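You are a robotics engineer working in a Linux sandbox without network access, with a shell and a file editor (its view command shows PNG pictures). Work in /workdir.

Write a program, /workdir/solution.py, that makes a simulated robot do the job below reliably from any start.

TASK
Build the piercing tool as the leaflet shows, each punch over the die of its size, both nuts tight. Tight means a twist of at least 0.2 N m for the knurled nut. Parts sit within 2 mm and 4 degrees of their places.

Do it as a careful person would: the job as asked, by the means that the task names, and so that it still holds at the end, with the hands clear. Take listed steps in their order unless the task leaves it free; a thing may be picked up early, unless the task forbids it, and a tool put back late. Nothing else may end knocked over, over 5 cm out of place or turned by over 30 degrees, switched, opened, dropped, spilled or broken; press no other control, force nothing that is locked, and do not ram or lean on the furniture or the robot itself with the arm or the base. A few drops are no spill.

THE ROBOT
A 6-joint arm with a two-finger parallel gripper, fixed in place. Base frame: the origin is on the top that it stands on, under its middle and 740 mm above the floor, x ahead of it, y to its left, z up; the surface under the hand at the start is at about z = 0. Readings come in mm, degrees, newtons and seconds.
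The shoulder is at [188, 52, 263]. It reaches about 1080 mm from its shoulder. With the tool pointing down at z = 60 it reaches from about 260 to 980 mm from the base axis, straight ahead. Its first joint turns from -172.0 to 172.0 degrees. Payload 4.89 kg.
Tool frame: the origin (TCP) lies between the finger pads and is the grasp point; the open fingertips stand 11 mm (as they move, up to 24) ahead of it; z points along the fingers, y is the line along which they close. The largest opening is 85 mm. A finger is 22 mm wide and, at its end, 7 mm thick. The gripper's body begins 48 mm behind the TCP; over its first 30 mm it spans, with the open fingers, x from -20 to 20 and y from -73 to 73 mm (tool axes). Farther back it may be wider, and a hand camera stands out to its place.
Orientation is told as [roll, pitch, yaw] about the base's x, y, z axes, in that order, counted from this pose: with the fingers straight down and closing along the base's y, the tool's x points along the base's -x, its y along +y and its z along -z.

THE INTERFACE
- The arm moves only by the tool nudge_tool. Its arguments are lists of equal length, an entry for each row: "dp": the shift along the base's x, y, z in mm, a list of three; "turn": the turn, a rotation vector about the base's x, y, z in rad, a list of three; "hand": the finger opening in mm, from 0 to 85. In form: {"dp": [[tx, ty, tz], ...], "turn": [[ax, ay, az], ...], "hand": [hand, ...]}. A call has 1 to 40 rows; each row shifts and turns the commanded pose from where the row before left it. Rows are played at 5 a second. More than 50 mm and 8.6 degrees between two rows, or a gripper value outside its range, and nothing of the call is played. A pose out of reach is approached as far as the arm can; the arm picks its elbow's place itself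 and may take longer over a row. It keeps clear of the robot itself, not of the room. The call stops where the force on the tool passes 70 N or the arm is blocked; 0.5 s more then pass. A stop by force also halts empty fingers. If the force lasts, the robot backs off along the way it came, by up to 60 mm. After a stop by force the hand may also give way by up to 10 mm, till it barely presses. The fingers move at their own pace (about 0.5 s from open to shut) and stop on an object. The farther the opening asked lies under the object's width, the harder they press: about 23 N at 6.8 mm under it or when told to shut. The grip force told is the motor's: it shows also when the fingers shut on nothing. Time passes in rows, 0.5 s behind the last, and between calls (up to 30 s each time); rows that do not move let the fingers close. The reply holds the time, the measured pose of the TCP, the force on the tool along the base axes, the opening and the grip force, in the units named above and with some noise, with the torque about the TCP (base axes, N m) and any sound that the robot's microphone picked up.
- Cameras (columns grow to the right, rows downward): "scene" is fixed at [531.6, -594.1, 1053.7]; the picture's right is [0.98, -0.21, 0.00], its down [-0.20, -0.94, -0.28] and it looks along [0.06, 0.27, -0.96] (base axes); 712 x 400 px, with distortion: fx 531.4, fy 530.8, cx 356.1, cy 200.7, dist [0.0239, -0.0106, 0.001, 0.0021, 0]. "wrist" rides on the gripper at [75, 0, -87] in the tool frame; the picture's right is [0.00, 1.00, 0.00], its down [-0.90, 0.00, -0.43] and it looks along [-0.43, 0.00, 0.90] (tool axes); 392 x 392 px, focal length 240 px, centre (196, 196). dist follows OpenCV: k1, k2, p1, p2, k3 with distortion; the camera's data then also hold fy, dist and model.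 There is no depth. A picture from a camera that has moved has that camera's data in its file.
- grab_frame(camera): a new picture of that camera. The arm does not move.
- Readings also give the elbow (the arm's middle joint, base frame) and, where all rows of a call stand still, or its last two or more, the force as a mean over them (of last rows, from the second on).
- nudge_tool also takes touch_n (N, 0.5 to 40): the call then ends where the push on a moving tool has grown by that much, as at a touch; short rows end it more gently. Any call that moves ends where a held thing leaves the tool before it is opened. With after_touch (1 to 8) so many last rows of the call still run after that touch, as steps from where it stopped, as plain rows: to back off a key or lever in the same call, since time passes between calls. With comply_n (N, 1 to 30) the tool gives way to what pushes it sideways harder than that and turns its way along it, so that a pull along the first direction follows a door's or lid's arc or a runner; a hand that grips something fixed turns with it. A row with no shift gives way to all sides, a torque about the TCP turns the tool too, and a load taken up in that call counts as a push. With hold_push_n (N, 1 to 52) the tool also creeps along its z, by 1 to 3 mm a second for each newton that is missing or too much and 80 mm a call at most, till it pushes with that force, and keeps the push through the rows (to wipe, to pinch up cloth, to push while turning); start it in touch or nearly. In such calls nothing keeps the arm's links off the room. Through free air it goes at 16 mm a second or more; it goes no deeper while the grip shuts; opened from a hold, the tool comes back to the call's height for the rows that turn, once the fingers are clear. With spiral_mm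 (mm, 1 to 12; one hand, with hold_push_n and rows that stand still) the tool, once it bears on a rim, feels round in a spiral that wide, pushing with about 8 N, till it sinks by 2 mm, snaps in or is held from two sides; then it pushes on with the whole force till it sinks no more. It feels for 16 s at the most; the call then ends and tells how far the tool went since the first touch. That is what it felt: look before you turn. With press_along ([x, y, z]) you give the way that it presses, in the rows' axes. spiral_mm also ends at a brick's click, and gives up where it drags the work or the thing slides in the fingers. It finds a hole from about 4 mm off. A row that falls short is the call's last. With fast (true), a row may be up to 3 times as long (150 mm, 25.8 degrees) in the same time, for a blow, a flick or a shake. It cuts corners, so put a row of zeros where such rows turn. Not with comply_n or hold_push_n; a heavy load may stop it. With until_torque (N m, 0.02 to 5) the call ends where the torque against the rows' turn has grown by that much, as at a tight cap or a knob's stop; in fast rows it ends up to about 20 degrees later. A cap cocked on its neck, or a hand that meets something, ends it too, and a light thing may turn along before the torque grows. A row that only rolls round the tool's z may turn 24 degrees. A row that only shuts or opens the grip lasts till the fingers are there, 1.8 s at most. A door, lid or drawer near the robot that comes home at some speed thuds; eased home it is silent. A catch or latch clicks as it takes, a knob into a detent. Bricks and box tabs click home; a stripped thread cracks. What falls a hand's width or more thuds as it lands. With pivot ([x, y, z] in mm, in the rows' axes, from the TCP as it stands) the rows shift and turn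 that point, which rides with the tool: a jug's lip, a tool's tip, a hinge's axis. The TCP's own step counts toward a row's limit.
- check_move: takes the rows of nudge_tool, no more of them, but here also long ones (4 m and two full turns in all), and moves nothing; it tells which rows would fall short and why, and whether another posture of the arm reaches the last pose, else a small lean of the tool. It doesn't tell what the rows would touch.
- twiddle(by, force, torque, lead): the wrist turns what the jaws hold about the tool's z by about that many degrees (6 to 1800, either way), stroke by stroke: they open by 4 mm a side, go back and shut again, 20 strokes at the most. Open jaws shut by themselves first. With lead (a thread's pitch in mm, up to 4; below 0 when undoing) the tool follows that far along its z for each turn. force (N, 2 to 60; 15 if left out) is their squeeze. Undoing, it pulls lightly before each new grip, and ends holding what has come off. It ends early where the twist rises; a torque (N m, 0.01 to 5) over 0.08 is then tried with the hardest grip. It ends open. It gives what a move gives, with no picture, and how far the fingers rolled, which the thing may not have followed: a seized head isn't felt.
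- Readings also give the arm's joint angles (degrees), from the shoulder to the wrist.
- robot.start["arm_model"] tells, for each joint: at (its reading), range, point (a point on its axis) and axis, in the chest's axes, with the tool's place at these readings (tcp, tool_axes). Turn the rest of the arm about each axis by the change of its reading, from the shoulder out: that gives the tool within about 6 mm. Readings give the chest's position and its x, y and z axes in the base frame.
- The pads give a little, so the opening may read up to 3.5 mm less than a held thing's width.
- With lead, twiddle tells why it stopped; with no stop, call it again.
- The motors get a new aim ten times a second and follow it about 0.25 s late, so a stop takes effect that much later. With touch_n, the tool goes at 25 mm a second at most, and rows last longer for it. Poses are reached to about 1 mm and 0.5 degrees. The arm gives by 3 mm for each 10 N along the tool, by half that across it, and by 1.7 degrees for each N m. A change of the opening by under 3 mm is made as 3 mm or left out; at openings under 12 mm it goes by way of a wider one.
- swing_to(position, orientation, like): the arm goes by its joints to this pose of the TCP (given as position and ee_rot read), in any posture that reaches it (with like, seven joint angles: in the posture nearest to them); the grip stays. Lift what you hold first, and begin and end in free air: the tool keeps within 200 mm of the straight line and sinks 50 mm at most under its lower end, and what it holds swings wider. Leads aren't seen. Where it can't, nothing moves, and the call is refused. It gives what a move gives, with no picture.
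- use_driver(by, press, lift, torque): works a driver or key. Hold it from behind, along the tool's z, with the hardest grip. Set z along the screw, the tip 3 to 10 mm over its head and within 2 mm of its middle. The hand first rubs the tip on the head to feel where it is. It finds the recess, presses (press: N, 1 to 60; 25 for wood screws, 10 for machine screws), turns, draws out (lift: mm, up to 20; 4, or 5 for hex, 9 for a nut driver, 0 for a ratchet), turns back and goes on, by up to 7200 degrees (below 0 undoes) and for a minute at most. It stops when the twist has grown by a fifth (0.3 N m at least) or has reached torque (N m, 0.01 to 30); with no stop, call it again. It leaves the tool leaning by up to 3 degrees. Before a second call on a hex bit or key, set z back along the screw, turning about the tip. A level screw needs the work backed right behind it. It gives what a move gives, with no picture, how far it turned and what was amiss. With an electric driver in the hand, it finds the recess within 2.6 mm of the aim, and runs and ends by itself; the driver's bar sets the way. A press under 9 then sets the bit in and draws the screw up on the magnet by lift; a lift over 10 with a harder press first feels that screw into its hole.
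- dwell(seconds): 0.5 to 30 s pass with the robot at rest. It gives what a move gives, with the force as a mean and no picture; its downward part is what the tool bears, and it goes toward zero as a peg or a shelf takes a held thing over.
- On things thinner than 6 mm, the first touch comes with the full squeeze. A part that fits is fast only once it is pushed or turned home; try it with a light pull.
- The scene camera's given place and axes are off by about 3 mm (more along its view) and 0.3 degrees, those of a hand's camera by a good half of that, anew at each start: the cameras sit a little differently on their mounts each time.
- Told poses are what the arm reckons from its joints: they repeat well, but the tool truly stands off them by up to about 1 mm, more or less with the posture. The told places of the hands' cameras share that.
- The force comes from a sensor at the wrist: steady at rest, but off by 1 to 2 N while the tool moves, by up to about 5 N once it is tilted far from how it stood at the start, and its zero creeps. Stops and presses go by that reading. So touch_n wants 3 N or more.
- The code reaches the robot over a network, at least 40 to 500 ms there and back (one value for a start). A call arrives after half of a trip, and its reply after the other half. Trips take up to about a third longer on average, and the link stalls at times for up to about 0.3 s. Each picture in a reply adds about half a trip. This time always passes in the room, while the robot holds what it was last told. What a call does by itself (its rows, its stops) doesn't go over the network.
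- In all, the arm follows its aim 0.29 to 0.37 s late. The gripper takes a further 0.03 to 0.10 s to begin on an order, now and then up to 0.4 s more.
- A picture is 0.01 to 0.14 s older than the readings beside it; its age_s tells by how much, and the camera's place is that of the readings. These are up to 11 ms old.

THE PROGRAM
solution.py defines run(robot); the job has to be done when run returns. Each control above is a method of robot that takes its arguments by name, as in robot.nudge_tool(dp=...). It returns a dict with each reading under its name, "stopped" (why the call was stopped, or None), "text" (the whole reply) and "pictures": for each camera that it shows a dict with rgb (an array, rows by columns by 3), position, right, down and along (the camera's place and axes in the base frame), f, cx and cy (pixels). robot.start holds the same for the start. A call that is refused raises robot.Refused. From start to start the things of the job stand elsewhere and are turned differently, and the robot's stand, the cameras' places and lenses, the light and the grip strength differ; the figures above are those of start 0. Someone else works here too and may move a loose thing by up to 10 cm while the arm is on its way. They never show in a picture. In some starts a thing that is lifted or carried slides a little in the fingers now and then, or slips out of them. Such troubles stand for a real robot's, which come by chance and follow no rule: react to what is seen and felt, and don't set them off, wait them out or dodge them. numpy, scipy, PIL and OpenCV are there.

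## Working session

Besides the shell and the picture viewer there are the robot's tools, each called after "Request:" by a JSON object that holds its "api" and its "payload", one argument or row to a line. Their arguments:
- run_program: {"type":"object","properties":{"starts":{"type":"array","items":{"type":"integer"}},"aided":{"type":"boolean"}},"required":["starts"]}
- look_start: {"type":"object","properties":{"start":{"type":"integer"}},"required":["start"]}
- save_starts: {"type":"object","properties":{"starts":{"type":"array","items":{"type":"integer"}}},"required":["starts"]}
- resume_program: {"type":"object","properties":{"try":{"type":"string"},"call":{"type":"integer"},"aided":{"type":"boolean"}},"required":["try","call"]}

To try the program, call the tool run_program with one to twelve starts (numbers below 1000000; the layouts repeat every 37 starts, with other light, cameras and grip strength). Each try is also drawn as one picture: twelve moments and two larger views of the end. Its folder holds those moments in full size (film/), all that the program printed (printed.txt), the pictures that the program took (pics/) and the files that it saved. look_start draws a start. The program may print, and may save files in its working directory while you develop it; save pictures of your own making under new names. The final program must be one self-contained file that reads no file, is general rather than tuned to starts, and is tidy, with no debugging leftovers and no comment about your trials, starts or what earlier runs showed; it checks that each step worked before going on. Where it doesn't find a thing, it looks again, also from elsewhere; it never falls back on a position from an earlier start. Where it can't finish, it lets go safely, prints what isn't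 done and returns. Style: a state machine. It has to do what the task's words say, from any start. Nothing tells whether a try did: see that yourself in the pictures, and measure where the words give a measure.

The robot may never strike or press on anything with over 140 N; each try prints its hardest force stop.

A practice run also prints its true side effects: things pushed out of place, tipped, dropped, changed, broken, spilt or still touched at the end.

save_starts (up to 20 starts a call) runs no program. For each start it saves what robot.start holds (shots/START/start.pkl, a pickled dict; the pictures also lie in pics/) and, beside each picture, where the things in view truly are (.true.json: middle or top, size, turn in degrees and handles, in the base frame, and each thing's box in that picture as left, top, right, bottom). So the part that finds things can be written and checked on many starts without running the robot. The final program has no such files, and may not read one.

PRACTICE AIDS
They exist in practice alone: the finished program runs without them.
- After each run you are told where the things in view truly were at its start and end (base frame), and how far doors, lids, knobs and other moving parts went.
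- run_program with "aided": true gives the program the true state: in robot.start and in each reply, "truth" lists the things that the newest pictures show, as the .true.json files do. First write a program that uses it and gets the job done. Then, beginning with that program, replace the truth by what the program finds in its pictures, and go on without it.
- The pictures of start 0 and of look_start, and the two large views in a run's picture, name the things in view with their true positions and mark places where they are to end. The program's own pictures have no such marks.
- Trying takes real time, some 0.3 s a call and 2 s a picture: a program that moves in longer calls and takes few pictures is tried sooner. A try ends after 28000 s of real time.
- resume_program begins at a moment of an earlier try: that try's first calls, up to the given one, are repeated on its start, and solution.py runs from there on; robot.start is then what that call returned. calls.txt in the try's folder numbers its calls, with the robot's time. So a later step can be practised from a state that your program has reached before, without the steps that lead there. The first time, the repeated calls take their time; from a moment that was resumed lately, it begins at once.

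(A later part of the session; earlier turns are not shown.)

```bash
cd /workdir && cat src/a_head.py
```

```text
"""Build the piercing tool as its leaflet shows.

The program is a state machine (class Job).  It surveys the bench, calibrates
the hand camera on the bolster and then, for each part in the leaflet's order,
finds it, picks it up, seats it and checks it with a picture.

Lengths are in mm and forces in N.  Poses are 4 x 4 matrices in the base frame.
The frame of a part lies in the middle of its underside, with z up.
"""
from dataclasses import dataclass
from functools import lru_cache

import cv2
import numpy as np
from scipy.spatial.transform import Rotation

UP = np.array([0.0, 0.0, 1.0])
ALL_ROUND = tuple(range(0, 360, 15))


# ---------------------------------------------------------------- geometry

def unit(v):
    v = np.asarray(v, float)
    return v / np.maximum(np.linalg.norm(v, axis=-1, keepdims=True), 1e-12)


def frame(axes=np.eye(3), origin=(0, 0, 0)):
    pose = np.eye(4)
    pose[:3, :3], pose[:3, 3] = axes, origin
    return pose


def shift(x=0.0, y=0.0, z=0.0):
    return frame(origin=(x, y, z))


def turn(axis, degrees):
    return frame(Rotation.from_euler(axis, degrees, degrees=True).as_matrix())


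def twist(motion):
    """The pose for a shift (first three numbers) and a rotation vector."""
    return frame(cv2.Rodrigues(np.array(motion[3:], float))[0], motion[:3])


def inverse(pose):
    return frame(pose[:3, :3].T, -pose[:3, :3].T @ pose[:3, 3])


def apply(pose, points):
    return np.asarray(points, float) @ pose[:3, :3].T + pose[:3, 3]


def moved(pose, offset):
    return frame(pose[:3, :3], pose[:3, 3] + offset)


def spun(pose, spins):
    return [pose @ turn("z", spin) for spin in spins]


def angle(a, b):
    """Degrees between two directions."""
    return float(np.degrees(np.arccos(np.clip(unit(a) @ unit(b), -1, 1))))


def apart(a, b):
    return float(np.linalg.norm(a[:3, 3] - b[:3, 3]))


def swing(a, b):
    """The shortest rotation that takes direction a to direction b."""
    return twist(np.r_[0, 0, 0, unit(np.cross(a, b)) * np.radians(angle(a, b))])


def ramp(value, low, high):
    return np.clip((value - low) / (high - low), 0, 1)


class Solid:
    """A box, or a cylinder along z, centred in its frame."""

    def __init__(self, pose, half, round_=False):
        self.pose, self.half, self.round = pose, np.array(half, float), round_
        self.ball = np.append(pose[:3, 3], np.sqrt(self.half @ self.half))

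    @classmethod
    def box(cls, x, y, z):
        low, high = np.sort(np.array([x, y, z], float)).T
        return cls(frame(origin=(low + high) / 2), (high - low) / 2)

    @classmethod
    def rod(cls, radius, foot, top, x=0.0, y=0.0):
        return cls(shift(x, y, (foot + top) / 2), (radius, radius, (top - foot) / 2), True)

    def at(self, pose):
        return Solid(pose @ self.pose, self.half, self.round)

    def hull(self, grow=0.0):
        """Points whose convex hull is the solid."""
        a = np.radians(np.arange(0, 360, 30))
        rim = np.c_[np.cos(a), np.sin(a)] if self.round else [(1, 1), (1, -1), (-1, 1), (-1, -1)]
        points = np.array([(x, y, z) for x, y in rim for z in (-1, 1)])
        return apply(self.pose, points * (self.half + grow))

    def distance(self, points):
        q = np.abs((points - self.pose[:3, 3]) @ self.pose[:3, :3])
        if self.round:
            q = np.stack([np.hypot(q[..., 0], q[..., 1]), q[..., 2]], -1) - self.half[1:]
        else:
            q = q - self.half
        return np.linalg.norm(np.maximum(q, 0), axis=-1) + np.minimum(q.max(-1), 0)

    def hides(self, points, eye, grow=0.0):
        """Which of the points lie behind the solid, seen from the eye."""
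        half = self.half + grow
        start, ray = (eye - self.pose[:3, 3]) @ self.pose[:3, :3], (points - eye) @ self.pose[:3, :3]
        ray[np.abs(ray) < 1e-9] = 1e-9
        a, b = (-half - start) / ray, (half - start) / ray
        enter = np.maximum(np.minimum(a, b).max(1), 0)
        leave = np.minimum(np.maximum(a, b).min(1), 1)
        hit = enter < leave
        if self.round:
            nearest = -(ray[:, :2] @ start[:2]) / (ray[:, :2] ** 2).sum(1)
            t = np.minimum(np.maximum(nearest, enter), leave)
            hit &= np.linalg.norm(start[:2] + t[:, None] * ray[:, :2], axis=1) < half[0]
        return hit


def placed(solids, pose):
    return [solid.at(pose) for solid in solids]


@lru_cache(None)
def circle(radius, z, x=0.0, spacing=1.5):
    """Points and tangents of a level circle."""
    a = np.linspace(0, 2 * np.pi, max(14, int(2 * np.pi * radius / spacing)), endpoint=False)
    return (np.c_[x + radius * np.cos(a), radius * np.sin(a), np.full(len(a), z)],
            np.c_[-np.sin(a), np.cos(a), np.zeros(len(a))])


def line(a, b, spacing=3.0):
    """Points and tangents of a straight edge, short of its corners."""
    a, b = np.array(a, float), np.array(b, float)
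    count = max(2, int(np.linalg.norm(b - a) / spacing))
    t = (np.arange(count) + 1) / (count + 1)
    return a + t[:, None] * (b - a), np.tile(unit(b - a), (count, 1))


def flanks(radius, foot, top, eye, x=0.0):
    """The two outlines of an upright cylinder, seen from the eye."""
    spread = np.arccos(min(radius / max(np.hypot(eye[0] - x, eye[1]), 1e-6), 1))
    sides = np.arctan2(eye[1], eye[0] - x) + np.array([spread, -spread])
    spots = np.c_[x + radius * np.cos(sides), radius * np.sin(sides)]
    spacing = 2.0 / max(np.hypot(eye[0] - x, eye[1]) / np.linalg.norm(eye), 0.05)
    return [line((*spot, foot), (*spot, top), spacing) for spot in spots]


@lru_cache(None)
def rectangle(x, y, z):
    corners = [(x[0], y[0], z), (x[1], y[0], z), (x[1], y[1], z), (x[0], y[1], z)]
    return tuple(line(a, b) for a, b in zip(corners, corners[1:] + corners[:1]))


# ---------------------------------------------------------------- the parts

class Turned:
    """A round part: a stack of (radius, foot, top) sections, perhaps bored.

    The fingers take it by its last section.  Its holds are the heights down to
    which they may reach, best first.
    """

    spins = symmetry = ALL_ROUND

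    def __init__(self, name, finish, sections, holds, bore=0.0, chamfer=0.0):
        self.name, self.finish, self.sections, self.holds = name, finish, sections, holds
        self.bore, self.chamfer = bore, chamfer
        self.radius, self.neck, self.height = sections[-1]
        self.width = 2 * self.radius
        self.solids = [Solid.rod(*section) for section in sections]
        self.opaque = [Solid.rod(r, foot + chamfer, top - chamfer) for r, foot, top in sections]
        self.flipped = shift(z=self.height) @ turn("y", 180)
        stem = self.radius - sections[0][0]
        droop = np.degrees(np.arctan2(stem, self.neck)) if self.neck > self.height / 2 else 0.0
        self.lying = shift(z=self.radius) @ turn("y", 90 - droop) @ shift(z=-max(self.neck, self.height - 12))

    def edges(self, eye):
        curves = [circle(self.radius - self.chamfer, self.height)] if self.chamfer else []
        for radius, foot, top in self.sections:
            curves += flanks(radius, foot + self.chamfer, top - self.chamfer, eye)
            curves += [circle(radius, foot + self.chamfer), circle(radius, top - self.chamfer)]
        if self.bore:
            curves += [circle(self.bore, 0), circle(self.bore, self.height)]
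        return curves


class Coil(Turned):
    """A spring of round wire, whose outlines lie short of its ends by the chamfer."""

    def edges(self, eye):
        ends = self.chamfer, self.height - self.chamfer
        return flanks(self.radius, *ends, eye) + [circle(r, z) for r in (self.radius, self.bore) for z in ends]


class Plate:
    """A flat part with (x, diameter) holes and studs along its middle line.

    Seen from above it fills its footprint and leaves its margin bare.
    """

    holds, spins = (2.0, 4.0, 5.5), (0, 180)

    def __init__(self, name, finish, size, holes=(), studs=(), bevel=0.2):
        self.name, self.finish, self.holes, self.studs, self.bevel = name, finish, holes, studs, bevel
        self.length, self.width, self.height = size
        self.symmetry = (0, 180) if all((-x, d) in holes for x, d in holes) else (0,)
        x, y = self.length / 2, self.width / 2
        self.footprint, self.margin = [(-x, x, -y, y)], [(-x - 12, x + 12, -y - 12, y + 12)]
        self.solids = [Solid.box((-x, x), (-y, y), (0, self.height))]
        self.solids += [Solid.rod(STUD_RADIUS, self.height, STUD_TOP, at) for at in studs]
        self.opaque = self.solids

    def edges(self, eye):
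        x, y = self.length / 2 - self.bevel, self.width / 2 - self.bevel
        curves = list(rectangle((-x, x), (-y, y), self.height))
        curves += [circle(d / 2, self.height, at, 2.0) for at, d in self.holes]
        for at in self.studs:
            curves += flanks(STUD_RADIUS, self.height, STUD_TOP, eye, at)
        return curves


class Rails:
    """The two bars on which plates are laid out."""

    name, finish, height = "rails", "cream", 10.0
    footprint = [(-145, 145, y - 6, y + 6) for y in (-54, 54)]
    margin = [(-160, 160, y - 18, y + 18) for y in (-54, 54)]
    solids = opaque = [Solid.box(bar[:2], bar[2:], (0, 10)) for bar in footprint]

    def edges(self, eye):
        return [edge for bar in self.footprint for edge in rectangle(bar[:2], bar[2:], self.height)]


class Leaflet:
    """The leaning board; its frame lies in the middle of its lower edge."""

    name, finish, height = "leaflet", "print", 2.0
    board = shift(z=4) @ turn("x", 60.8)
    footprint = [(-210, 210, 0, 40)]
    margin = [(-250, 250, -20, 0), (-250, -215, 0, 30), (215, 250, 0, 30)]
    solids = opaque = [Solid.box((-210, 210), (0, 297), (-4, 0)).at(board),
                       Solid.box((-210, 210), (3, 193), (0, 2))]

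    def edges(self, eye):
        return [(apply(self.board, points), tangents @ self.board[:3, :3].T)
                for points, tangents in rectangle((-210, 210), (0, 297), 0)]


STUD_RADIUS, STUD_TOP = 3.0, 38.0
THREAD_PITCH = 1.0
PILLAR_X = (-72.0, 72.0)
STUD_X = (-46.0, 46.0)
STATION_X = (-23.5, -2.0, 24.0)
SIZES = {"small": 6.0, "medium": 9.0, "large": 12.0}


def tool_holes(pillar, over):
    """Two pillar holes and three stations, each so much wider than its punch."""
    return ([(x, pillar) for x in PILLAR_X]
            + [(x, size + over) for x, size in zip(STATION_X, SIZES.values())])


LEAFLET, RAILS = Leaflet(), Rails()
HOLDER = Plate("holder", "cream", (210, 36, 26), [(-90, 18), (-45, 18), (0, 14), (45, 8), (90, 11)])
HOLDER_FLOOR = 4.0
BOLSTER = Plate("bolster", "green", (210, 90, 22), tool_holes(17.0, 9.0))
DIE_PLATE = Plate("die plate", "steel", (180, 46, 9), tool_holes(17.2, 9.4))
STRIPPER = Plate("stripper plate", "yellow", (180, 46, 10), tool_holes(17.2, 1.2))
PUNCH_PLATE = Plate("punch plate", "black", (180, 46, 10), tool_holes(17.2, 1.0), STUD_X, bevel=0.6)
BACKING = Plate("backing plate", "blue", (122, 40, 10), [(x, 7.4) for x in STUD_X])
PILLAR = Turned("guide pillar", "steel", [(8, 0, 87)], (60, 36), chamfer=2.0)
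SPRING = Coil("die spring", "yellow", [(13.3, 0, 30)], (6, 2), bore=8.7, chamfer=3.0)
NUT = Turned("knurled nut", "yellow", [(7, 0, 6), (12.5, 6, 18)], (7, 2), bore=3.0)
BUSHES = [Turned(f"{name} die bush", "steel", [(size / 2 + 4, 0, 17)], (9.5, 1.5), size / 2 + 0.2, 0.85)
          for name, size in SIZES.items()]
PUNCHES = [Turned(f"{name} punch", "steel", [(size / 2, 0, 45), (size / 2 + 3, 45, 53)], (46.2, 42, 33.5), chamfer=0.6)
           for name, size in SIZES.items()]
PLATES = [BACKING, STRIPPER, PUNCH_PLATE, DIE_PLATE]
TURNED = [PILLAR, SPRING, NUT, *BUSHES, *PUNCHES]


@dataclass
class Seat:
    """A part's place over the bolster: its foot enters at the mouth and ends at z."""

    shape: object
    x: float
    z: float
    mouth: float
    host: object = BOLSTER


PLATE_Z = 70.7
SEATS = [
    *(Seat(PILLAR, x, 4, 22) for x in PILLAR_X),
    *(Seat(bush, x, 14, 22) for bush, x in zip(BUSHES, STATION_X)),
    Seat(DIE_PLATE, 0, 22, 91),
    Seat(STRIPPER, 0, 31, 91),
    *(Seat(SPRING, x, 41, 91) for x in PILLAR_X),
    Seat(PUNCH_PLATE, 0, PLATE_Z, 91),
    *(Seat(punch, x, 35.7, 81, PUNCH_PLATE) for punch, x in zip(PUNCHES, STATION_X)),
    Seat(BACKING, 0, 88.7, 109, PUNCH_PLATE),
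    *(Seat(NUT, x, 104.8, 109, PUNCH_PLATE) for x in STUD_X),
]
```

```bash
cd /workdir && cat src/b_vision.py
```

```text
# ---------------------------------------------------------------- pictures

class View:
    """A picture with its camera, ready for colour and edge measurements."""

    def __init__(self, picture, blockers=(), mount=np.eye(4)):
        axes = np.array([picture["right"], picture["down"], picture["along"]], float).T
        self.told = frame(Rotation.from_matrix(axes).as_matrix(), picture["position"])
        self.camera = self.told @ mount
        self.focal = np.array([picture["f"], picture.get("fy", picture["f"])], float)
        self.centre = np.array([picture["cx"], picture["cy"]], float) - 0.5
        self.dist = np.array(picture.get("dist", np.zeros(5)), float)
        self.blockers = list(blockers)
        self.rgb = np.asarray(picture["rgb"], np.float32)[..., :3]
        self.size = np.array(self.rgb.shape[1::-1])
        red, green, blue = cv2.split(cv2.GaussianBlur(self.rgb, (0, 0), 0.7))
        level = (red + green + blue) / 3
        channels = np.dstack([level, 0.8 * (red - blue), green - (red + blue) / 2])
        self.gx = cv2.Scharr(channels, cv2.CV_32F, 1, 0) / 32
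        self.gy = cv2.Scharr(channels, cv2.CV_32F, 0, 1) / 32
        self.faint = 1.5 + 1.2 * float(np.median(np.linalg.norm(self.gx, axis=2)))
        red, green, blue = np.log(red + 8), np.log(green + 8), np.log(blue + 8)
        tone = np.dstack([(red + green + blue) / 3, red - blue, green - (red + blue) / 2])
        wood = (np.abs(tone[..., 1] - 0.52) < 0.26) & (np.abs(tone[..., 2] - 0.03) < 0.07)
        self.tone = tone - (np.median(tone[wood], 0) if wood.any() else np.zeros(3, np.float32))

    @property
    def eye(self):
        return self.camera[:3, 3]

    def project(self, points):
        q = (np.asarray(points, float) - self.eye) @ self.camera[:3, :3]
        xy = q[..., :2] / np.maximum(q[..., 2:], 1.0)
        if self.dist.any():
            k1, k2, p1, p2, k3 = self.dist[:5]
            x, y = np.moveaxis(np.clip(xy, -1.3, 1.3), -1, 0)
            r2 = x * x + y * y
            gain = 1 + r2 * (k1 + r2 * (k2 + r2 * k3))
            xy = np.stack([x * gain + 2 * p1 * x * y + p2 * (r2 + 2 * x * x),
                           y * gain + p1 * (r2 + 2 * y * y) + 2 * p2 * x * y], -1)
        return xy * self.focal + self.centre

    def scale(self, point):
        """Pixels for each mm at that point."""
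        return self.focal[0] / np.linalg.norm(point - self.eye)

    def along_sight(self, point, z):
        """The point at height z that shows in the same place as the given one."""
        return self.eye + (point - self.eye) * (z - self.eye[2]) / (point[2] - self.eye[2])

    def sees(self, points, others=()):
        uv = self.project(points)
        seen = ((uv > 3) & (uv < self.size - 4)).all(1)
        solids = [*self.blockers, *others]
        if solids and seen.any():
            middle = points[seen].mean(0)
            extent = np.linalg.norm(points[seen] - middle, axis=1).max()
            balls, ray = np.array([solid.ball for solid in solids]), middle - self.eye
            t = np.clip((balls[:, :3] - self.eye) @ ray / (ray @ ray), 0, 1)
            miss = np.linalg.norm(self.eye + t[:, None] * ray - balls[:, :3], axis=1) - balls[:, 3]
            for k in np.flatnonzero(miss < extent + 2):
                seen &= ~solids[k].hides(points, self.eye, 0.7)
        return seen

    def cover(self, solids, grow=0.0):
        """A mask of the pixels that the solids take up."""
        mask = np.zeros(self.rgb.shape[:2], np.uint8)
        for solid in solids:
            uv = np.clip(self.project(solid.hull(grow)), -3000, 3000)
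            cv2.fillConvexPoly(mask, cv2.convexHull(np.round(uv).astype(np.int32)), 1)
        return mask > 0

    def colour(self, finish):
        """How much each pixel looks like that finish (0 to 1), judged against the bench."""
        light, warm, green = cv2.split(self.tone)
        grey = ramp(-warm, 0.14, 0.3) * ramp(warm, -0.8, -0.65) * ramp(-green, -0.11, -0.06)
        if finish == "steel":
            return grey * ramp(light, -0.7, -0.3)
        if finish == "black":
            return grey * ramp(-light, 0.05, 0.35)
        if finish == "cream":
            return grey * ramp(light, 0.1, 0.35) * ramp(warm, -0.46, -0.38)
        if finish == "yellow":
            return ramp(green, 0.05, 0.11) * ramp(warm, -0.35, -0.22)
        if finish == "green":
            return ramp(green, 0.08, 0.14) * ramp(-warm, 0.3, 0.42)
        if finish == "blue":
            return ramp(-warm, 0.7, 0.9)
        wood = ramp(-np.abs(warm), -0.26, -0.16) * ramp(-np.abs(green), -0.08, -0.05)
        return wood if finish == "wood" else 1 - wood

    def sample(self, image, uv, smooth=cv2.INTER_LINEAR):
        uv = np.asarray(uv, np.float32)
        return cv2.remap(image, uv if uv.ndim == 3 else uv[None], None, smooth)


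class Plan:
    """A level square of the room, onto which views are laid flat."""

    def __init__(self, views, centre, reach, z, step, known=()):
        offsets = np.arange(-reach, reach + step, step)
        x, y = np.meshgrid(centre[0] + offsets, centre[1] + offsets)
        self.points, self.step = np.dstack([x, y, np.full_like(x, z)]), step
        self.layers = []
        for view in views:
            free = ~(view.cover(view.blockers, 2) | view.cover(known, 1))
            uv = view.project(self.points).astype(np.float32)
            near = 400 / np.linalg.norm(self.points - view.eye, axis=2)
            self.layers.append((view, uv, view.sample(free.astype(np.float32), uv) * near ** 4))
        self.seen = sum(weight for _, _, weight in self.layers)

    def colour(self, finish):
        total = sum(view.sample(view.colour(finish), uv) * weight for view, uv, weight in self.layers)
        return (total / (self.seen + 1e-4)).astype(np.float32)

    def stencil(self, boxes, yaw, size):
        """A mask of the (x0, x1, y0, y1) boxes, turned by the yaw."""
        n = int(size / self.step) + 1
        y, x = np.mgrid[-n:n + 1, -n:n + 1] * self.step
        c, s = np.cos(np.radians(yaw)), np.sin(np.radians(yaw))
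        u, v = c * x + s * y, c * y - s * x
        inside = np.max([np.min([u - x0, x1 - u, v - y0, y1 - v], 0) for x0, x1, y0, y1 in boxes], 0)
        return ramp(inside, -self.step / 2, self.step / 2).astype(np.float32)

    def blur(self, image, mm):
        return cv2.GaussianBlur(image, (0, 0), mm / self.step)


def correlate(image, kernel):
    return cv2.filter2D(image, -1, kernel, borderType=cv2.BORDER_CONSTANT)


def find_flat(shape, plan, count=3):
    """The likeliest poses of a flat thing whose top lies in the plan, judged by colour."""
    like = plan.colour(shape.finish)
    contrast = like - plan.colour("wood")
    size = np.hypot(*np.abs(shape.margin).reshape(-1, 2, 2).max((0, 2)))

    def respond(yaw):
        inside = plan.stencil(shape.footprint, yaw, size)
        outside = plan.stencil(shape.margin, yaw, size) * (1 - inside)
        return correlate(contrast, inside / inside.sum() - 0.7 * outside / outside.sum())

    yaws = np.arange(0, 360 if shape is LEAFLET else 180, 450 / size)
    merit = np.array([respond(yaw) for yaw in yaws])
    merit[:, plan.blur(like, 35) < 0.03] = 0
    poses = []
    while len(poses) < count and merit.max() > 0.5:
        k, row, column = np.unravel_index(merit.argmax(), merit.shape)
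        spot = plan.points[row, column]
        poses.append(shift(*spot) @ turn("z", yaws[k]) @ shift(z=-shape.height))
        merit[:, np.linalg.norm(plan.points - spot, axis=2) < 0.5 * size] = 0
    return poses


def find_blobs(finish, plan, size=9.0):
    """Points of the plan that show small round patches of that finish."""
    smooth = plan.blur(plan.colour(finish), size)
    xx, xy, yy = (cv2.Sobel(smooth, -1, *order) / 4 for order in ((2, 0), (1, 1), (0, 2)))
    roundness = -((xx + yy) / 2 + np.hypot((xx - yy) / 2, xy)) * (size / plan.step) ** 2
    peaks = (roundness == cv2.dilate(roundness, np.ones((11, 11)))) & (roundness > 0.035)
    return plan.points[peaks & (plan.blur(plan.colour("wood"), 2 * size) > 0.2)]


def outline(shape, pose, view, others=()):
    """The edge points and tangents that the view shows, and their share of all."""
    eye = apply(inverse(pose), view.eye)
    points, tangents = (np.vstack(part) for part in zip(*shape.edges(eye)))
    own = np.ones(len(points), bool)
    for solid in shape.opaque:
        own &= ~solid.hides(points, eye, -0.1)
    points, tangents = points[own], tangents[own]
    seen = view.sees(apply(pose, points), others)
    return points[seen], tangents[seen], seen.mean()


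def normals(view, pose, points, tangents):
    uv = view.project(apply(pose, points))
    along = unit(view.project(apply(pose, points + 0.1 * tangents)) - uv)
    return uv, along[:, ::-1] * (1, -1)


def nearest_edges(view, uv, normal, reach):
    """Across each outline point: the offset of the picture's edge, and how sure it is."""
    steps = np.arange(-reach - 0.5, reach + 0.6, 0.25)
    xy = uv[:, None] + steps[:, None] * normal[:, None]
    gx, gy = (view.sample(g, xy, cv2.INTER_CUBIC) for g in (view.gx, view.gy))
    nx, ny = normal[:, 0, None, None], normal[:, 1, None, None]
    across = np.linalg.norm(gx * nx + gy * ny, axis=2)
    along = np.linalg.norm(gy * nx - gx * ny, axis=2)
    left, middle, right = across[:, :-2], across[:, 1:-1], across[:, 2:]
    sure = middle ** 2 / (middle ** 2 + 3 * along[:, 1:-1] ** 2 + view.faint ** 2)
    sure *= (middle > left) & (middle >= right)
    merit = sure * middle ** 0.3 * np.exp(-0.5 * (steps[1:-1] / (0.7 * reach)) ** 2)
    pick = np.arange(len(uv)), merit.argmax(1)
    bend = np.minimum(left[pick] - 2 * middle[pick] + right[pick], -1e-6)
    fine = np.clip(0.5 * (left[pick] - right[pick]) / bend, -0.5, 0.5)
    return steps[1:-1][pick[1]] + 0.25 * fine, sure[pick]


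def slide(shape, pose, view, reach, others=()):
    """Shift a pose over the bench to where its outline lies best on the picture's edges."""
    points, tangents, _ = outline(shape, pose, view, others)
    if len(points) < 8:
        return -1.0, pose
    thin = slice(None, None, len(points) // 200 + 1)
    uv, normal = normals(view, pose, points[thin], tangents[thin])
    top = apply(pose, (0, 0, shape.height))
    offsets = np.arange(-reach, reach + 0.01, max(0.8 / view.scale(top), reach / 14))
    shifts = np.array([(x, y, 0) for x in offsets for y in offsets])
    xy = uv[None] + (view.project(top + shifts) - view.project(top))[:, None]
    gx, gy = view.sample(view.gx, xy), view.sample(view.gy, xy)
    nx, ny = normal[:, :1].astype(np.float32), normal[:, 1:].astype(np.float32)
    across, along = ((gx * nx + gy * ny) ** 2).sum(2), ((gy * nx - gx * ny) ** 2).sum(2)
    merit = ((across - along) / (across + along + (2 * view.faint) ** 2)).mean(1)
    return float(merit.max()), moved(pose, shifts[merit.argmax()])


def edge_equations(shape, pose, view, reach, basis, others=()):
    """Weighted linear equations for a small twist of the pose in the basis frame."""
    points, tangents, _ = outline(shape, pose, view, others)
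    if len(points) < 4:
        return np.zeros((0, 6)), np.zeros(0)
    uv, normal = normals(view, pose, points, tangents)
    offset, sure = nearest_edges(view, uv, normal, reach)
    local = apply(inverse(basis) @ pose, points)
    motions = [np.tile(axis, (len(local), 1)) for axis in np.eye(3)]
    motions += [np.cross(axis, local) for axis in np.eye(3)]
    slopes = np.array([((view.project(apply(basis, local + 1e-4 * m)) - uv) * normal).sum(1) / 1e-4
                       for m in motions]).T
    weight = np.sqrt(sure / (1 + (offset / (0.35 * reach)) ** 2))
    return slopes * weight[:, None], offset * weight


def agreement(shape, pose, view, others=()):
    """How well the outline lies on edges (0 to 1), and the share of it that is in view."""
    points, tangents, share = outline(shape, pose, view, others)
    if len(points) < 8:
        return 0.0, 0.0
    offset, sure = nearest_edges(view, *normals(view, pose, points, tangents), 1.5)
    return float((sure * np.exp(-0.5 * (offset / 0.7) ** 2)).mean()), share


def fit(shape, pose, views, slack, others=(), basis=None, reaches=(3, 3, 2, 2, 1.5)):
    """Refine a pose on the pictures' edges.

    The slack tells how far it is expected to be off, along (mm) and about
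    (degrees) the axes of the basis frame, which is the part's own if not given.
    """
    basis = pose if basis is None else basis
    stiffness = np.diag(1 / np.r_[slack[:3], np.radians(slack[3:])] ** 2)
    total, relative = np.zeros(6), inverse(basis) @ pose
    for reach in reaches:
        rows = [edge_equations(shape, pose, view, reach, basis, others) for view in views]
        slopes, offsets = np.vstack([r[0] for r in rows]), np.concatenate([r[1] for r in rows])
        step = np.linalg.solve(slopes.T @ slopes + stiffness, slopes.T @ offsets - stiffness @ total)
        total += step
        basis = basis @ twist(step)
        pose = basis @ relative
    return frame(Rotation.from_matrix(pose[:3, :3]).as_matrix(), pose[:3, 3])


def calibrate(views, pose):
    """From several views of the bolster: its pose, and the hand camera's place on its mount."""
    mount, total = np.eye(4), np.zeros(12)
    slack = np.r_[20, 20, 0.5, np.radians([0.1, 0.1, 5]), 2, 2, 4, np.radians([0.3, 0.3, 0.3])]
    stiffness = np.diag(1 / slack ** 2)
    for reach in (5, 4, 3, 3, 2, 2, 1.5, 1.5):
        slopes, offsets = [], []
        for view in views:
            of_part, offset = edge_equations(BOLSTER, pose, view, reach, pose)
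            of_camera = edge_equations(BOLSTER, pose, view, reach, view.camera)[0]
            slopes.append(np.c_[of_part, -of_camera])
            offsets.append(offset)
        slopes, offsets = np.vstack(slopes), np.concatenate(offsets)
        step = np.linalg.solve(slopes.T @ slopes + stiffness, slopes.T @ offsets - stiffness @ total)
        total += step
        pose, mount = pose @ twist(step[:6]), mount @ twist(step[6:])
        for view in views:
            view.camera = view.told @ mount
    return pose, mount
```

```bash
cd /workdir && cat src/c_bench.py
```

```text
# ---------------------------------------------------------------- what is where

@dataclass(eq=False)
class Thing:
    """A shape at a pose, with how well the pictures bear that out."""

    shape: object
    pose: np.ndarray
    score: float = 0.0

    @property
    def solids(self):
        return placed(self.shape.solids, self.pose)

    @property
    def middle(self):
        return apply(self.pose, (0, 0, self.shape.height / 2))

    @property
    def ceiling(self):
        return max(solid.hull()[:, 2].max() for solid in self.solids)


def solids_of(things):
    return [solid for thing in things for solid in thing.solids]


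# How far a pose may be off, along (mm) and about (degrees) its three axes
LEVEL = (6, 6, 0.05, 0.02, 0.02, 5)
RESTING = (6, 6, 5, 6, 3, 5)
SEATED = (1.0, 1.0, 0.1, 0.05, 0.05, 0.4)
GRIPPED = (0.15, 0.15, 0.4, 0.05, 0.6, 0.05)
SLID = (1.0, 0.15, 2.0, 0.05, 3.0, 0.05)
FOUND = 0.42


def showing(views, shape, pose, others):
    """The few views that show the shape best."""
    views = [view for view in views if (np.abs(view.project(pose[:3, 3]) / view.size - 0.5) < 0.6).all()]
    merit = [outline(shape, pose, view, others)[2] * view.scale(pose[:3, 3]) for view in views]
    return [views[k] for k in np.argsort(merit)[::-1][:3] if merit[k] > 0.45 * max(merit)]


def judged(shape, pose, views, others):
    scores, shares = np.array([agreement(shape, pose, view, others) for view in views]).T
    return Thing(shape, pose, float(scores @ shares / max(shares.sum(), 0.6)))


def settle(shape, pose, views, others, slack, reach):
    """The thing that fits the views best within reach of that pose, either way round."""
    views = showing(views, shape, pose, others)
    if not views:
        return Thing(shape, pose)
    ways = spun(pose, (0, 180) if isinstance(shape, Plate) else (0,))
    ways = [slide(shape, way, views[0], reach, others)[1] for way in ways]
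    if isinstance(shape, Turned):
        basis = shift(*Thing(shape, ways[0]).middle)
        ways = [fit(shape, ways[0], views, slack, others, basis, (2.5, 2, 1.5))]
    else:
        ways = [fit(shape, way, views, slack, others, reaches=(5, 4, 3, 2, 1.5)) for way in ways]
    return best(judged(shape, way, views, others) for way in ways)


def best(things):
    return max(things, key=lambda thing: thing.score, default=None)


def find_fixture(shape, views, centre, reach, others=()):
    """The best match for something that stands level on the bench, or None."""
    plan = Plan(views, centre, reach, shape.height, 4.0, others)
    found = best(settle(shape, pose, views, others, LEVEL, 20) for pose in find_flat(shape, plan))
    return found if found and found.score > FOUND else None


def in_hand(held, tool, view):
    """The held thing anew, in the tool's frame: as it was gripped, unless the view shows that it slid."""
    def refined(pose, slack):
        return judged(held.shape, fit(held.shape, pose, [view], slack, basis=tool), [view], ())

    pad = shift(z=fingertip(held.shape.width) - 6)
    slides = [(sink, tilt) for sink in np.arange(-4, 15, 1.5) for tilt in range(-12, 13, 3)]
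    slides += [(sink, side * tilt) for sink in (-3, 0, 3) for side in (-1, 1) for tilt in range(15, 100, 4)]
    guesses = [moved(tool @ pad @ turn("y", tilt) @ inverse(pad) @ held.pose, -sink * UP) for sink, tilt in slides]
    guesses.sort(key=lambda pose: -agreement(held.shape, pose, view)[0])
    kept, slid = refined(tool @ held.pose, GRIPPED), best(refined(pose, SLID) for pose in guesses[:4])
    found = slid if slid.score > max(kept.score + 0.1, FOUND) else kept
    return Thing(held.shape, inverse(tool) @ found.pose, found.score)


def fallen(shape, spot, view, others):
    """The likeliest poses of a round part that lies, or stands on its head, with its top near the spot."""
    end = apply(shape.lying, (0, 0, shape.height - 8))
    spot = view.along_sight(spot, end[2])
    guesses = [shift(*spot) @ turn("z", yaw) @ shift(*-end) @ shape.lying
               for yaw in np.arange(0, 360, 15 if shape.height < 40 else 7.5)]
    matches = sorted((slide(shape, guess, view, 10, others) for guess in guesses), key=lambda match: -match[0])
    poses = [pose for _, pose in matches[:3]]
    if shape.neck:
        poses.append(shift(*view.along_sight(spot, 7)[:2]) @ shape.flipped)
    return poses


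class Bench:
    """What is known of the bench: its fixtures, the loose parts and the tool built so far."""

    def __init__(self):
        self.fixtures, self.loose, self.built = [], [], []

    def solids(self, without=None):
        return solids_of(thing for thing in self.fixtures + self.loose + self.built if thing is not without)

    def candidates(self, shape):
        return [thing for thing in self.loose if thing.shape is shape]

    def update(self, views, centre, reach, sought=None):
        """Find anew the loose parts within reach of the centre; the sought one may have fallen over."""
        def inside(thing):
            return np.linalg.norm(thing.middle[:2] - centre[:2]) < reach

        def in_sight(thing):
            return any(outline(thing.shape, thing.pose, view, self.solids(thing))[2] > 0.6 for view in views)

        earlier = [thing for thing in self.loose if inside(thing) and (thing.shape is sought or in_sight(thing))]
        self.loose = [thing for thing in self.loose if thing not in earlier]
        for matches in (self.plates(views, centre, reach, earlier), self.in_holder(views),
                        self.turned(views, centre, reach, earlier, sought)):
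            self.accept(list(filter(inside, matches)), views)

    def plates(self, views, centre, reach, earlier):
        fixed = solids_of(self.built + [thing for thing in self.fixtures if thing.shape is not RAILS])
        plan = Plan(views, centre, reach + 110, 15.0, 4.0, fixed)
        for shape in PLATES:
            if self.wanted(shape):
                for pose in [thing.pose for thing in earlier if thing.shape is shape] + find_flat(shape, plan):
                    yield settle(shape, pose, views, fixed, RESTING, 8)

    def in_holder(self, views):
        for holder in self.fixtures:
            for x, diameter in HOLDER.holes * (holder.shape is HOLDER):
                for shape in filter(self.wanted, (PILLAR, *PUNCHES)):
                    if 0 < diameter - 2 * shape.sections[0][0] < 3:
                        pose = shift(*apply(holder.pose, (x, 0, HOLDER_FLOOR)))
                        yield settle(shape, pose, views, self.solids(), LEVEL, 2)

    def turned(self, views, centre, reach, earlier, sought):
        known = self.solids()
        guesses = [(thing.shape, thing.pose) for thing in earlier if thing.shape in TURNED]
        for view in views:
            plan = Plan([view], view.along_sight(view.eye + view.camera[:3, 2], 15), 330, 15.0, 2.0, known)
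            for finish in ("steel", "yellow"):
                for blob in find_blobs(finish, plan):
                    for shape in (shape for shape in TURNED if shape.finish == finish and self.wanted(shape)):
                        pose = shift(*view.along_sight(blob, 0.9 * shape.height)[:2])
                        if not any(other is shape and apart(guess, pose) < 5 for other, guess in guesses):
                            guesses.append((shape, pose))
                        if shape is sought and np.linalg.norm(blob[:2] - centre[:2]) < reach + 30:
                            guesses += [(shape, pose) for pose in fallen(shape, blob, view, known)]
        for shape, pose in guesses:
            if np.linalg.norm(Thing(shape, pose).middle[:2] - centre[:2]) < reach + 10:
                yield settle(shape, pose, views, known, LEVEL, 7)

    def wanted(self, shape):
        """How many parts of that shape are still to be built in."""
        return sum(seat.shape is shape for seat in SEATS[len(self.built) - 1:])

    def accept(self, things, views):
        """Take in the best matches that lie neither in nor behind others; spare ones have to be sure."""
        for thing in sorted(things, key=lambda thing: -thing.score):
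            need = FOUND if len(self.candidates(thing.shape)) < self.wanted(thing.shape) else FOUND + 0.12
            others = solids_of(self.loose)
            if thing.score > need and all(solid.distance(thing.middle) > 5 for solid in others):
                shown = showing(views, thing.shape, thing.pose, others)
                if shown and judged(thing.shape, thing.pose, shown, others).score > 0.8 * need:
                    self.loose.append(thing)
```

```bash
cd /workdir && cat src/d_arm.py
```

```text
# ---------------------------------------------------------------- the robot's shape

SHOULDER = np.array([60.0, 0.0, 263.0])
UPPER_ARM, FOREARM, SIDE_STEP, WRIST, HAND = 425.0, 392.0, 134.0, 100.0, 242.0
JOINT_LOW = np.array([-165, -90, 12, -60, 25, -171])
JOINT_HIGH = np.array([165, 107, 161, 268, 155, 171])
TOOL_DOWN = frame(np.diag([-1.0, 1.0, -1.0]))
CAMERA = frame(np.array([(0, 1, 0), (-0.9032, 0, -0.4292), (-0.4292, 0, 0.9032)]).T, (75, 0, -87.5))
STAND = [Solid.box((-120, 160), (-210, 130), (68, 100)), Solid.rod(110, 0, 70),
         Solid.rod(78, 100, 335, x=SHOULDER[0]), Solid.rod(45, 100, 900, -85, -165)]
OPEN = 85.0
FINGER_HALF = 11.0
TRAVEL_GAP = 66.0


def fingertip(opening):
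    """How far the fingertips stand ahead of the TCP."""
    return float(np.sqrt(57.5 ** 2 - (opening / 2 - 5.7) ** 2) - 33.0)


def hand_solids(opening):
    """The fingers and the palm, in the tool frame."""
    tip, y = fingertip(opening), opening / 2
    solids = [Solid.box((-20, 20), (-26, 26), (-75, -48))]
    for side in (-1, 1):
        solids += [Solid.box((-11, 11), (side * y, side * (y + 7)), (tip - 38, tip)),
                   Solid.box((-8, 8), (side * (y + 6), side * (y + 13)), (tip - 38, tip - 5))]
        for a, b, half in (((y + 9, tip - 42), (13, -77), 20), ((y + 9, tip - 42), (y + 26, tip - 49), 14),
                           ((y + 26, tip - 49), (62, -90), 14)):
            a, b = np.array([0, side * a[0], a[1]]), np.array([0, side * b[0], b[1]])
            solids.append(Solid(moved(swing(UP, b - a), (a + b) / 2), (half, 7, np.linalg.norm(b - a) / 2 + 6)))
    return solids


def hand_balls(opening):
    """Balls (x, y, z, radius) that fill out the hand, with room to spare behind the fingers."""
    tip, y = fingertip(opening), opening / 2
    balls = [(0, 0, z, 46) for z in range(-125, -280, -30)]
    balls += [(82, 0, -98, 26), (56, 0, -114, 14), (0, 0, -96, 44)]
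    balls += [(-42, v, z, 20) for v in (-8, 8) for z in (-90, -108)]
    balls += [(x, v, -60, 14) for x in (-9, 9) for v in (-14, 0, 14)]
    for side in (-1, 1):
        balls += [(x, side * (y + out), tip - back, 0) for x in (-11, -5.5, 0, 5.5, 11)
                  for out, back in ((0, 0), (3.5, 0), (7.5, 0), (7.5, 8), (7.5, 16), (7.5, 26), (0, 12))]
        balls += [(x, side * (y + 7), tip - back, 6) for x in (-3, 3) for back in (13, 22, 31)]
        for t in np.linspace(0, 1, 4):
            for (v0, z0), (v1, z1), x in (((y + 9, tip - 42), (13, -77), 13), ((y + 26, tip - 49), (62, -90), 7)):
                balls += [(s * x, side * (v0 + t * (v1 - v0)), z0 + t * (z1 - z0), 10) for s in (-1, 1)]
    return np.array(balls, float)


def posture(poses):
    """For tool poses: joint angles, the wrist's second axis and balls that fill out the arm."""
    poses = np.reshape(poses, (-1, 4, 4))
    x, z = poses[:, :3, 0], poses[:, :3, 2]
    centre = poses[:, :3, 3] - HAND * z - SHOULDER
    base = (np.arctan2(centre[:, 1], centre[:, 0])
            - np.arcsin(np.minimum(SIDE_STEP / np.hypot(centre[:, 0], centre[:, 1]), 1)))
    out = np.c_[np.cos(base), np.sin(base), np.zeros(len(base))]
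    side = np.cross(UP, out)
    axis = unit(np.cross(z, side))
    wrist = centre - WRIST * axis
    far, high = (wrist * out).sum(1), wrist[:, 2]
    bend = np.arccos(np.clip((far ** 2 + high ** 2 - UPPER_ARM ** 2 - FOREARM ** 2)
                             / (2 * UPPER_ARM * FOREARM), -1, 1))
    lean = np.arctan2(far, high) - np.arctan2(FOREARM * np.sin(bend), UPPER_ARM + FOREARM * np.cos(bend))
    pitch = lean + bend + np.arctan2(axis[:, 2], (axis * out).sum(1))
    roll = np.arctan2((np.cross(x, axis) * z).sum(1), -(x * axis).sum(1))
    joints = np.degrees(np.c_[base, lean, bend, pitch, np.arccos((z * side).sum(1)), roll])
    elbow = UPPER_ARM * (np.sin(lean)[:, None] * out + np.cos(lean)[:, None] * UP)
    end = wrist - SIDE_STEP * side
    links = [(wrist - 15 * axis, centre, 4, 45), (end - 13 * side, wrist, 5, 45),
             (elbow + 7 * side, end + 7 * side, 12, 44), (elbow + 27 * side, elbow + 147 * side, 4, 60),
             (138 * side, 138 * side + 0.15 * elbow, 3, 56), (138 * side + 0.85 * elbow, 138 * side + elbow, 3, 56),
             (138 * side + 0.2 * elbow, 138 * side + 0.8 * elbow, 15, 40)]
    balls = [np.c_[SHOULDER + a + t * (b - a), np.full(len(base), radius)]
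             for a, b, count, radius in links for t in np.linspace(0, 1, count)]
    return joints, axis, np.stack(balls, 1)


def in_reach(poses):
    joints = posture(poses)[0]
    return ((joints > JOINT_LOW) & (joints < JOINT_HIGH)).all(1)


def gaps(poses, opening, obstacles, load=()):
    """For tool poses: the gaps from the arm, hand and load to the bench and to each obstacle."""
    poses = np.reshape(poses, (-1, 4, 4))
    solids = [*obstacles, *STAND]
    table = np.full((len(poses), len(solids) + 1), -np.inf)
    able = in_reach(poses)
    if not able.any():
        return table
    poses = poses[able]
    hand = np.vstack([hand_balls(opening), *load])
    points = np.einsum("nij,kj->nki", poses[:, :3, :3], hand[:, :3]) + poses[:, None, :3, 3]
    arm = posture(poses)[2]
    least = np.full((len(poses), len(solids) + 1), 40.0)
    for where, radius, among in ((points, hand[:, 3], solids), (arm[..., :3], arm[0, :, 3], obstacles)):
        least[:, -1] = np.minimum(least[:, -1], (where[..., 2] - radius).min(1))
        low, high = (where - radius[:, None]).min(1) - 40, (where + radius[:, None]).max(1) + 40
        for k, solid in enumerate(among):
            hull = solid.hull()
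            near = ((hull.min(0) < high) & (hull.max(0) > low)).all(1)
            least[near, k] = np.minimum(least[near, k], (solid.distance(where[near]) - radius).min(1))
    table[able] = least
    return table


def room(poses, opening, obstacles, load=()):
    return gaps(poses, opening, obstacles, load).min(1)


def underside(pose, opening, load=()):
    """The height of the lowest point of the hand and its load."""
    balls = np.vstack([hand_balls(opening), *load])
    return float((apply(pose, balls[:, :3])[:, 2] - balls[:, 3]).min())


def straight(a, b, step=45.0):
    """Poses along a straight line from a to b, without a."""
    rotation = Rotation.from_matrix(b[:3, :3] @ a[:3, :3].T).as_rotvec()
    count = int(np.ceil(max(apart(a, b) / step, np.degrees(np.linalg.norm(rotation)) / 8, 1e-6)))
    return [frame(cv2.Rodrigues(t * rotation)[0] @ a[:3, :3], (1 - t) * a[:3, 3] + t * b[:3, 3])
            for t in np.arange(1, count + 1) / count]


def around(a, b):
    """Poses from a to b, without a, that pass round the base and keep the wrist off its stops."""
    ends = []
    for pose in (a, b):
        x, y, z = pose[:3, 3] - SHOULDER
        bearing = np.degrees(np.arctan2(y, x))
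        ends.append(np.r_[bearing, np.hypot(x, y), z, posture(pose)[0][0, 5],
                          turn("z", -bearing)[:3, :3] @ pose[:3, 2]])
    poses = []
    for t in np.linspace(0, 1, 61):
        bearing, far, z, roll, *way = (1 - t) * ends[0] + t * ends[1]
        pose = moved(turn("z", bearing) @ shift(far, 0, z) @ swing(-UP, way) @ TOOL_DOWN, SHOULDER)
        poses.append(pose @ turn("z", roll - posture(pose)[0][0, 5]))
    kept = [a]
    for pose, after in zip(poses[1:], poses[2:]):
        if len(straight(kept[-1], after)) > 1:
            kept += straight(kept[-1], pose)
    return kept[1:] + straight(kept[-1], b)


def raised(pose, height):
    """The pose lifted to that height, as straight up as the arm's reach allows."""
    out = unit((pose[:3, 3] - SHOULDER) * (1, 1, 0))
    rise = max(height - pose[2, 3], 0)
    options = [moved(pose, rise * (UP + lean * out)) for lean in (0, -0.3, 0.3, -0.6, -1, -1.5)]
    return options[int(in_reach(options).argmax())]


def route(start, goal, opening, obstacles, load=()):
    """The poses of the lowest clear way up, across and down; None if there is none."""
    def clear(leg, need):
        return room(leg, opening, obstacles, load).min() >= need

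    leave, arrive = np.minimum(room([start, goal], opening, obstacles, load) - 1, 8)
    low = max(pose[2, 3] + TRAVEL_GAP - underside(pose, opening, load) for pose in (start, goal))
    for height in low + np.array([0, 25, 50, 80, 120, 170, 230, 300]):
        a, b = raised(start, height), raised(goal, height)
        up, across, down = straight(start, a, 30), around(a, b), straight(b, goal, 30)
        if clear([a, *across], 16) and clear(up, leave) and clear(down, max(arrive, 0)):
            return ([*up, a] if apart(start, a) > 1 else []) + across + (
                [b, *down] if apart(b, goal) > 1 else [])
    return None


def vantages(target, distance, roll):
    """Tool poses that show the target amid the hand camera's clear field, best first."""
    x, y, _ = target - SHOULDER
    towards = shift(*target) @ turn("z", np.degrees(np.arctan2(y, x)))
    behind = TOOL_DOWN @ shift(z=-distance) @ turn("x", -14) @ inverse(CAMERA)
    ways = [(lean, spin) for lean in (0, 12, -12, 24, -24, 36, -36, 48) for spin in ALL_ROUND]
    poses = np.array([towards @ turn("y", -lean) @ turn("z", spin) @ behind for lean, spin in ways])
    cost = np.abs(np.array(ways)[:, 0]) / 12 + np.abs(posture(poses)[0][:, 5] - roll) / 40
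    return poses[np.argsort(cost)]


# ---------------------------------------------------------------- moving

class Setback(Exception):
    """A step did not work out; the job decides what to try next."""


class Arm:
    """The robot's controls, in terms of poses."""

    def __init__(self, robot):
        self.robot, self.reading = robot, robot.start
        self.hand = OPEN
        self.mount = np.eye(4)

    @property
    def pose(self):
        axes = Rotation.from_euler("xyz", self.reading["ee_rot"], degrees=True).as_matrix()
        return frame(axes @ TOOL_DOWN[:3, :3], self.reading["position"])

    @property
    def opening(self):
        return self.reading["opening"]

    @property
    def roll(self):
        return self.reading["joint angles"][-1]

    @property
    def force(self):
        return np.array(self.reading.get("mean force") or self.reading["ft_force"], float)

    def rows(self, poses):
        """The shifts and turns that lead from here through the poses."""
        steps = list(zip([self.pose, *poses], poses))
        return ([(b[:3, 3] - a[:3, 3]).tolist() for a, b in steps],
                [Rotation.from_matrix(b[:3, :3] @ a[:3, :3].T).as_rotvec().tolist() for a, b in steps])

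    def play(self, shifts, turns=None, rest=0, **options):
        """Play rows and then so many still ones; tell why the robot stopped, if it did."""
        still = [[0.0, 0.0, 0.0]]
        turns = still * len(shifts) if turns is None else turns
        shifts = [[float(v) for v in row] for row in shifts] + still * rest
        turns = [[float(v) for v in row] for row in turns] + still * rest
        for first in range(0, len(shifts), 40):
            some = slice(first, first + 40)
            self.reading = self.robot.nudge_tool(
                dp=shifts[some], turn=turns[some], hand=[float(self.hand)] * len(shifts[some]), **options)
            if self.reading["stopped"]:
                return self.reading["stopped"]
        return None

    def follow(self, poses, rest=1, **options):
        return self.play(*self.rows(poses), rest=rest, **options)

    def can_follow(self, poses):
        poses = poses[::-(len(poses) // 40 + 1)][::-1]
        shifts, turns = self.rows(poses)
        answer = self.robot.check_move(dp=shifts, turn=turns, hand=[float(self.hand)] * len(shifts))
        return "would fall short" not in answer["text"]

    def travel(self, goals, obstacles, load=(), beyond=None):
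        """Go to the first goal with a clear way to it and a pose in reach beyond; tell which, or None."""
        opening = max(self.hand, self.opening)
        for index, goal in enumerate(goals):
            path = route(self.pose, goal, opening, obstacles, load)
            if path is not None and self.can_follow(path + ([] if beyond is None else [beyond[index]])):
                self.go(path)
                return index
        return None

    def go(self, path, **options):
        stopped = self.follow(path, **options)
        if not stopped and 1.5 < apart(self.pose, path[-1]) < 15:
            stopped = self.follow(straight(self.pose, path[-1]), **options)
        if stopped or apart(self.pose, path[-1]) > 4:
            raise Setback(stopped or "the arm fell short")

    def set_hand(self, opening, rest=3):
        self.hand = float(np.clip(opening, 0, OPEN))
        return self.play([], rest=rest)

    def twiddle(self, degrees, lead, torque):
        self.reading = self.robot.twiddle(by=float(degrees), lead=lead, torque=torque)
        self.hand = self.opening
        return self.reading

    def look(self, camera="wrist"):
        picture = self.robot.grab_frame(camera=camera)["pictures"][camera]
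        hand = placed(hand_solids(self.opening), self.pose)
        if camera == "wrist":
            return View({**picture, "position": (self.pose @ CAMERA)[:3, 3]}, hand, self.mount)
        balls = np.vstack([posture(self.pose)[2][0], *(
            np.r_[apply(self.pose, ball[:3]), ball[3]] for ball in hand_balls(self.opening) if ball[3] > 15)])
        return View(picture, hand + STAND + [Solid.rod(r, z - r, z + r, x, y) for x, y, z, r in balls])
```

```bash
cd /workdir && cat src/e_grips.py
```

```text
# ---------------------------------------------------------------- grips

LEANS = (0, 10, -10, 20, -20, 30, -30, 38, -38, 45, -45, 55, -55)
WIDE, NARROW = 14.0, 8.0


@dataclass
class Grip:
    """Where the tool takes a part, how that then lies in its frame, and whether it can be seated so."""

    tool: np.ndarray
    held: np.ndarray
    opening: float
    direct: bool
    cost: float


def grip_frame(shape, hold, lean, depth=np.inf):
    """The leaning tool in a part's frame.

    The fingers' lowest corner is at the hold, and their leading one at most the depth past the axis.
    """
    corner = FINGER_HALF * (np.cos(np.radians(lean)) + abs(np.sin(np.radians(lean))))
    return (shift(np.sign(lean) * max(corner - depth, 0), 0, hold + corner) @ turn("y", lean) @ TOOL_DOWN
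            @ shift(z=FINGER_HALF - fingertip(shape.width)))


def purchase(shape, tool):
    """How many mm of a round part the pads bear on, for a tool pose in its frame."""
    heights = np.arange(shape.neck, shape.height - min(shape.chamfer, 1), 0.25)
    x, _, z = apply(inverse(tool), heights[:, None] * UP).T
    return 0.25 * np.sum((np.abs(x) < FINGER_HALF) & (np.abs(z - fingertip(shape.width) + 18) < 18))


def grip_frames(part, lean):
    """The tool poses in a part's frame that give a firm hold with that lean, and what speaks against them."""
    shape = part.shape
    if isinstance(shape, Plate):
        return [(spin @ grip_frame(shape, hold, lean), rank)
                for rank, hold in enumerate(shape.holds) for spin in spun(np.eye(4), shape.spins)]
    way, holds = (shape.flipped, (1.5,)) if part.pose[2, 2] < -0.7 else (np.eye(4), shape.holds)
    depths = (np.inf, shape.radius - 1.3) if abs(lean) > 25 else (np.inf,)
    frames = [(way @ grip_frame(shape, hold, lean, depth), rank + 2 * shallow)
              for rank, hold in enumerate(holds) for shallow, depth in enumerate(depths)]
    return [(tool, cost + max(7 - purchase(shape, tool), 0)) for tool, cost in frames if purchase(shape, tool) > 3]


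def rests(shape):
    """The ways in which a part may be set down, upright first."""
    return [np.eye(4)] + (spun(shape.lying, (0, 180)) if isinstance(shape, Turned) else [])


def load_of(thing):
    """Points (as balls without radius) that fill out a thing."""
    grids = [apply(solid.pose, np.stack(np.meshgrid(
        *(np.linspace(-half, half, int(half / 8) + 2) for half in solid.half)), -1).reshape(-1, 3))
        for solid in thing.solids]
    return [np.c_[grid, np.zeros(len(grid))] for grid in grids]


def drawbacks(poses, opening, obstacles, roll=None):
    """What speaks against tool poses that are reached from above; infinite where they don't fit."""
    poses = np.reshape(poses, (-1, 4, 4))
    cost = np.zeros(len(poses))
    for rise in (0, 12, 30):
        fits = np.isfinite(cost)
        table = gaps(shift(z=rise) @ poses[fits], opening, obstacles)
        cost[fits] += np.where(table.min(1) > 0.8, (np.maximum(7 - table, 0) ** 2).sum(1) / 15, np.inf)
    joints = posture(poses)[0]
    margin = np.minimum(joints - JOINT_LOW, JOINT_HIGH - joints).min(1)
    return cost + 4 * ramp(-margin, -18, 0) + (0 if roll is None else np.abs(joints[:, 5] - roll) / 150)


def placings(held, places, obstacles, roll=None):
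    """Those of the places where a held thing can be put, with their costs, best first."""
    costs = drawbacks([place @ inverse(held.pose) for place in places], held.shape.width + NARROW, obstacles, roll)
    return [(places[k], costs[k]) for k in np.argsort(costs) if np.isfinite(costs[k])]


def seatings(held, place, obstacles, roll=None):
    """The placings at a seat.  A nut needs a straight grip, as the hand turns about its own axis."""
    if held.shape is NUT and (angle(held.pose[:3, 2], -UP) > 4 or np.hypot(*held.pose[:2, 3]) > 2.5):
        return []
    return placings(held, spun(place, held.shape.symmetry), obstacles, roll)


def onward_cost(part, held, place, obstacles):
    """Whether a part held so can be seated, and the cost of that or of first setting it down better."""
    ways = seatings(held, place, obstacles)
    if ways:
        return True, ways[0][1]
    stands, *lies = (underside(rest @ inverse(held.pose), part.shape.width) > 1 for rest in rests(part.shape))
    return False, 25 if stands else 50 if any(lies) and part.pose[2, 2] < -0.7 else np.inf


def grips(part, place, obstacles, roll):
    """The ways to take a part that is to go to that place, best first."""
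    shape, found = part.shape, []
    spins = np.array(spun(part.pose, shape.spins if isinstance(shape, Turned) else (0,)))
    spins = spins[np.abs(spins[:, 2, 1]) < (0.1 if isinstance(shape, Turned) else 1)]
    for lean in LEANS:
        if sum(grip.direct and grip.cost < abs(lean) / 8 + 3 for grip in found) >= 2:
            break
        for tool, cost in grip_frames(part, lean):
            wide, narrow = (drawbacks(spins @ tool, shape.width + gap, obstacles + part.solids, roll)
                            for gap in (WIDE, NARROW))
            costs = np.minimum(wide, narrow + 1) + abs(lean) / 8 + cost
            if np.isfinite(costs).any():
                direct, onward = onward_cost(part, Thing(shape, inverse(tool)), place, obstacles)
                openings = shape.width + np.where(wide < narrow + 1, WIDE, NARROW)
                found += [Grip(spins[k] @ tool, inverse(tool), openings[k], direct, costs[k] + onward)
                          for k in np.flatnonzero(np.isfinite(costs + onward))]
    return sorted(found, key=lambda grip: grip.cost)


def hover(tool, opening, height):
    """The pose over a grip from which the hand, clear of that height, looks at the part."""
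    return raised(tool, tool[2, 3] + max(TRAVEL_GAP, height + 22) - underside(tool, opening))
```

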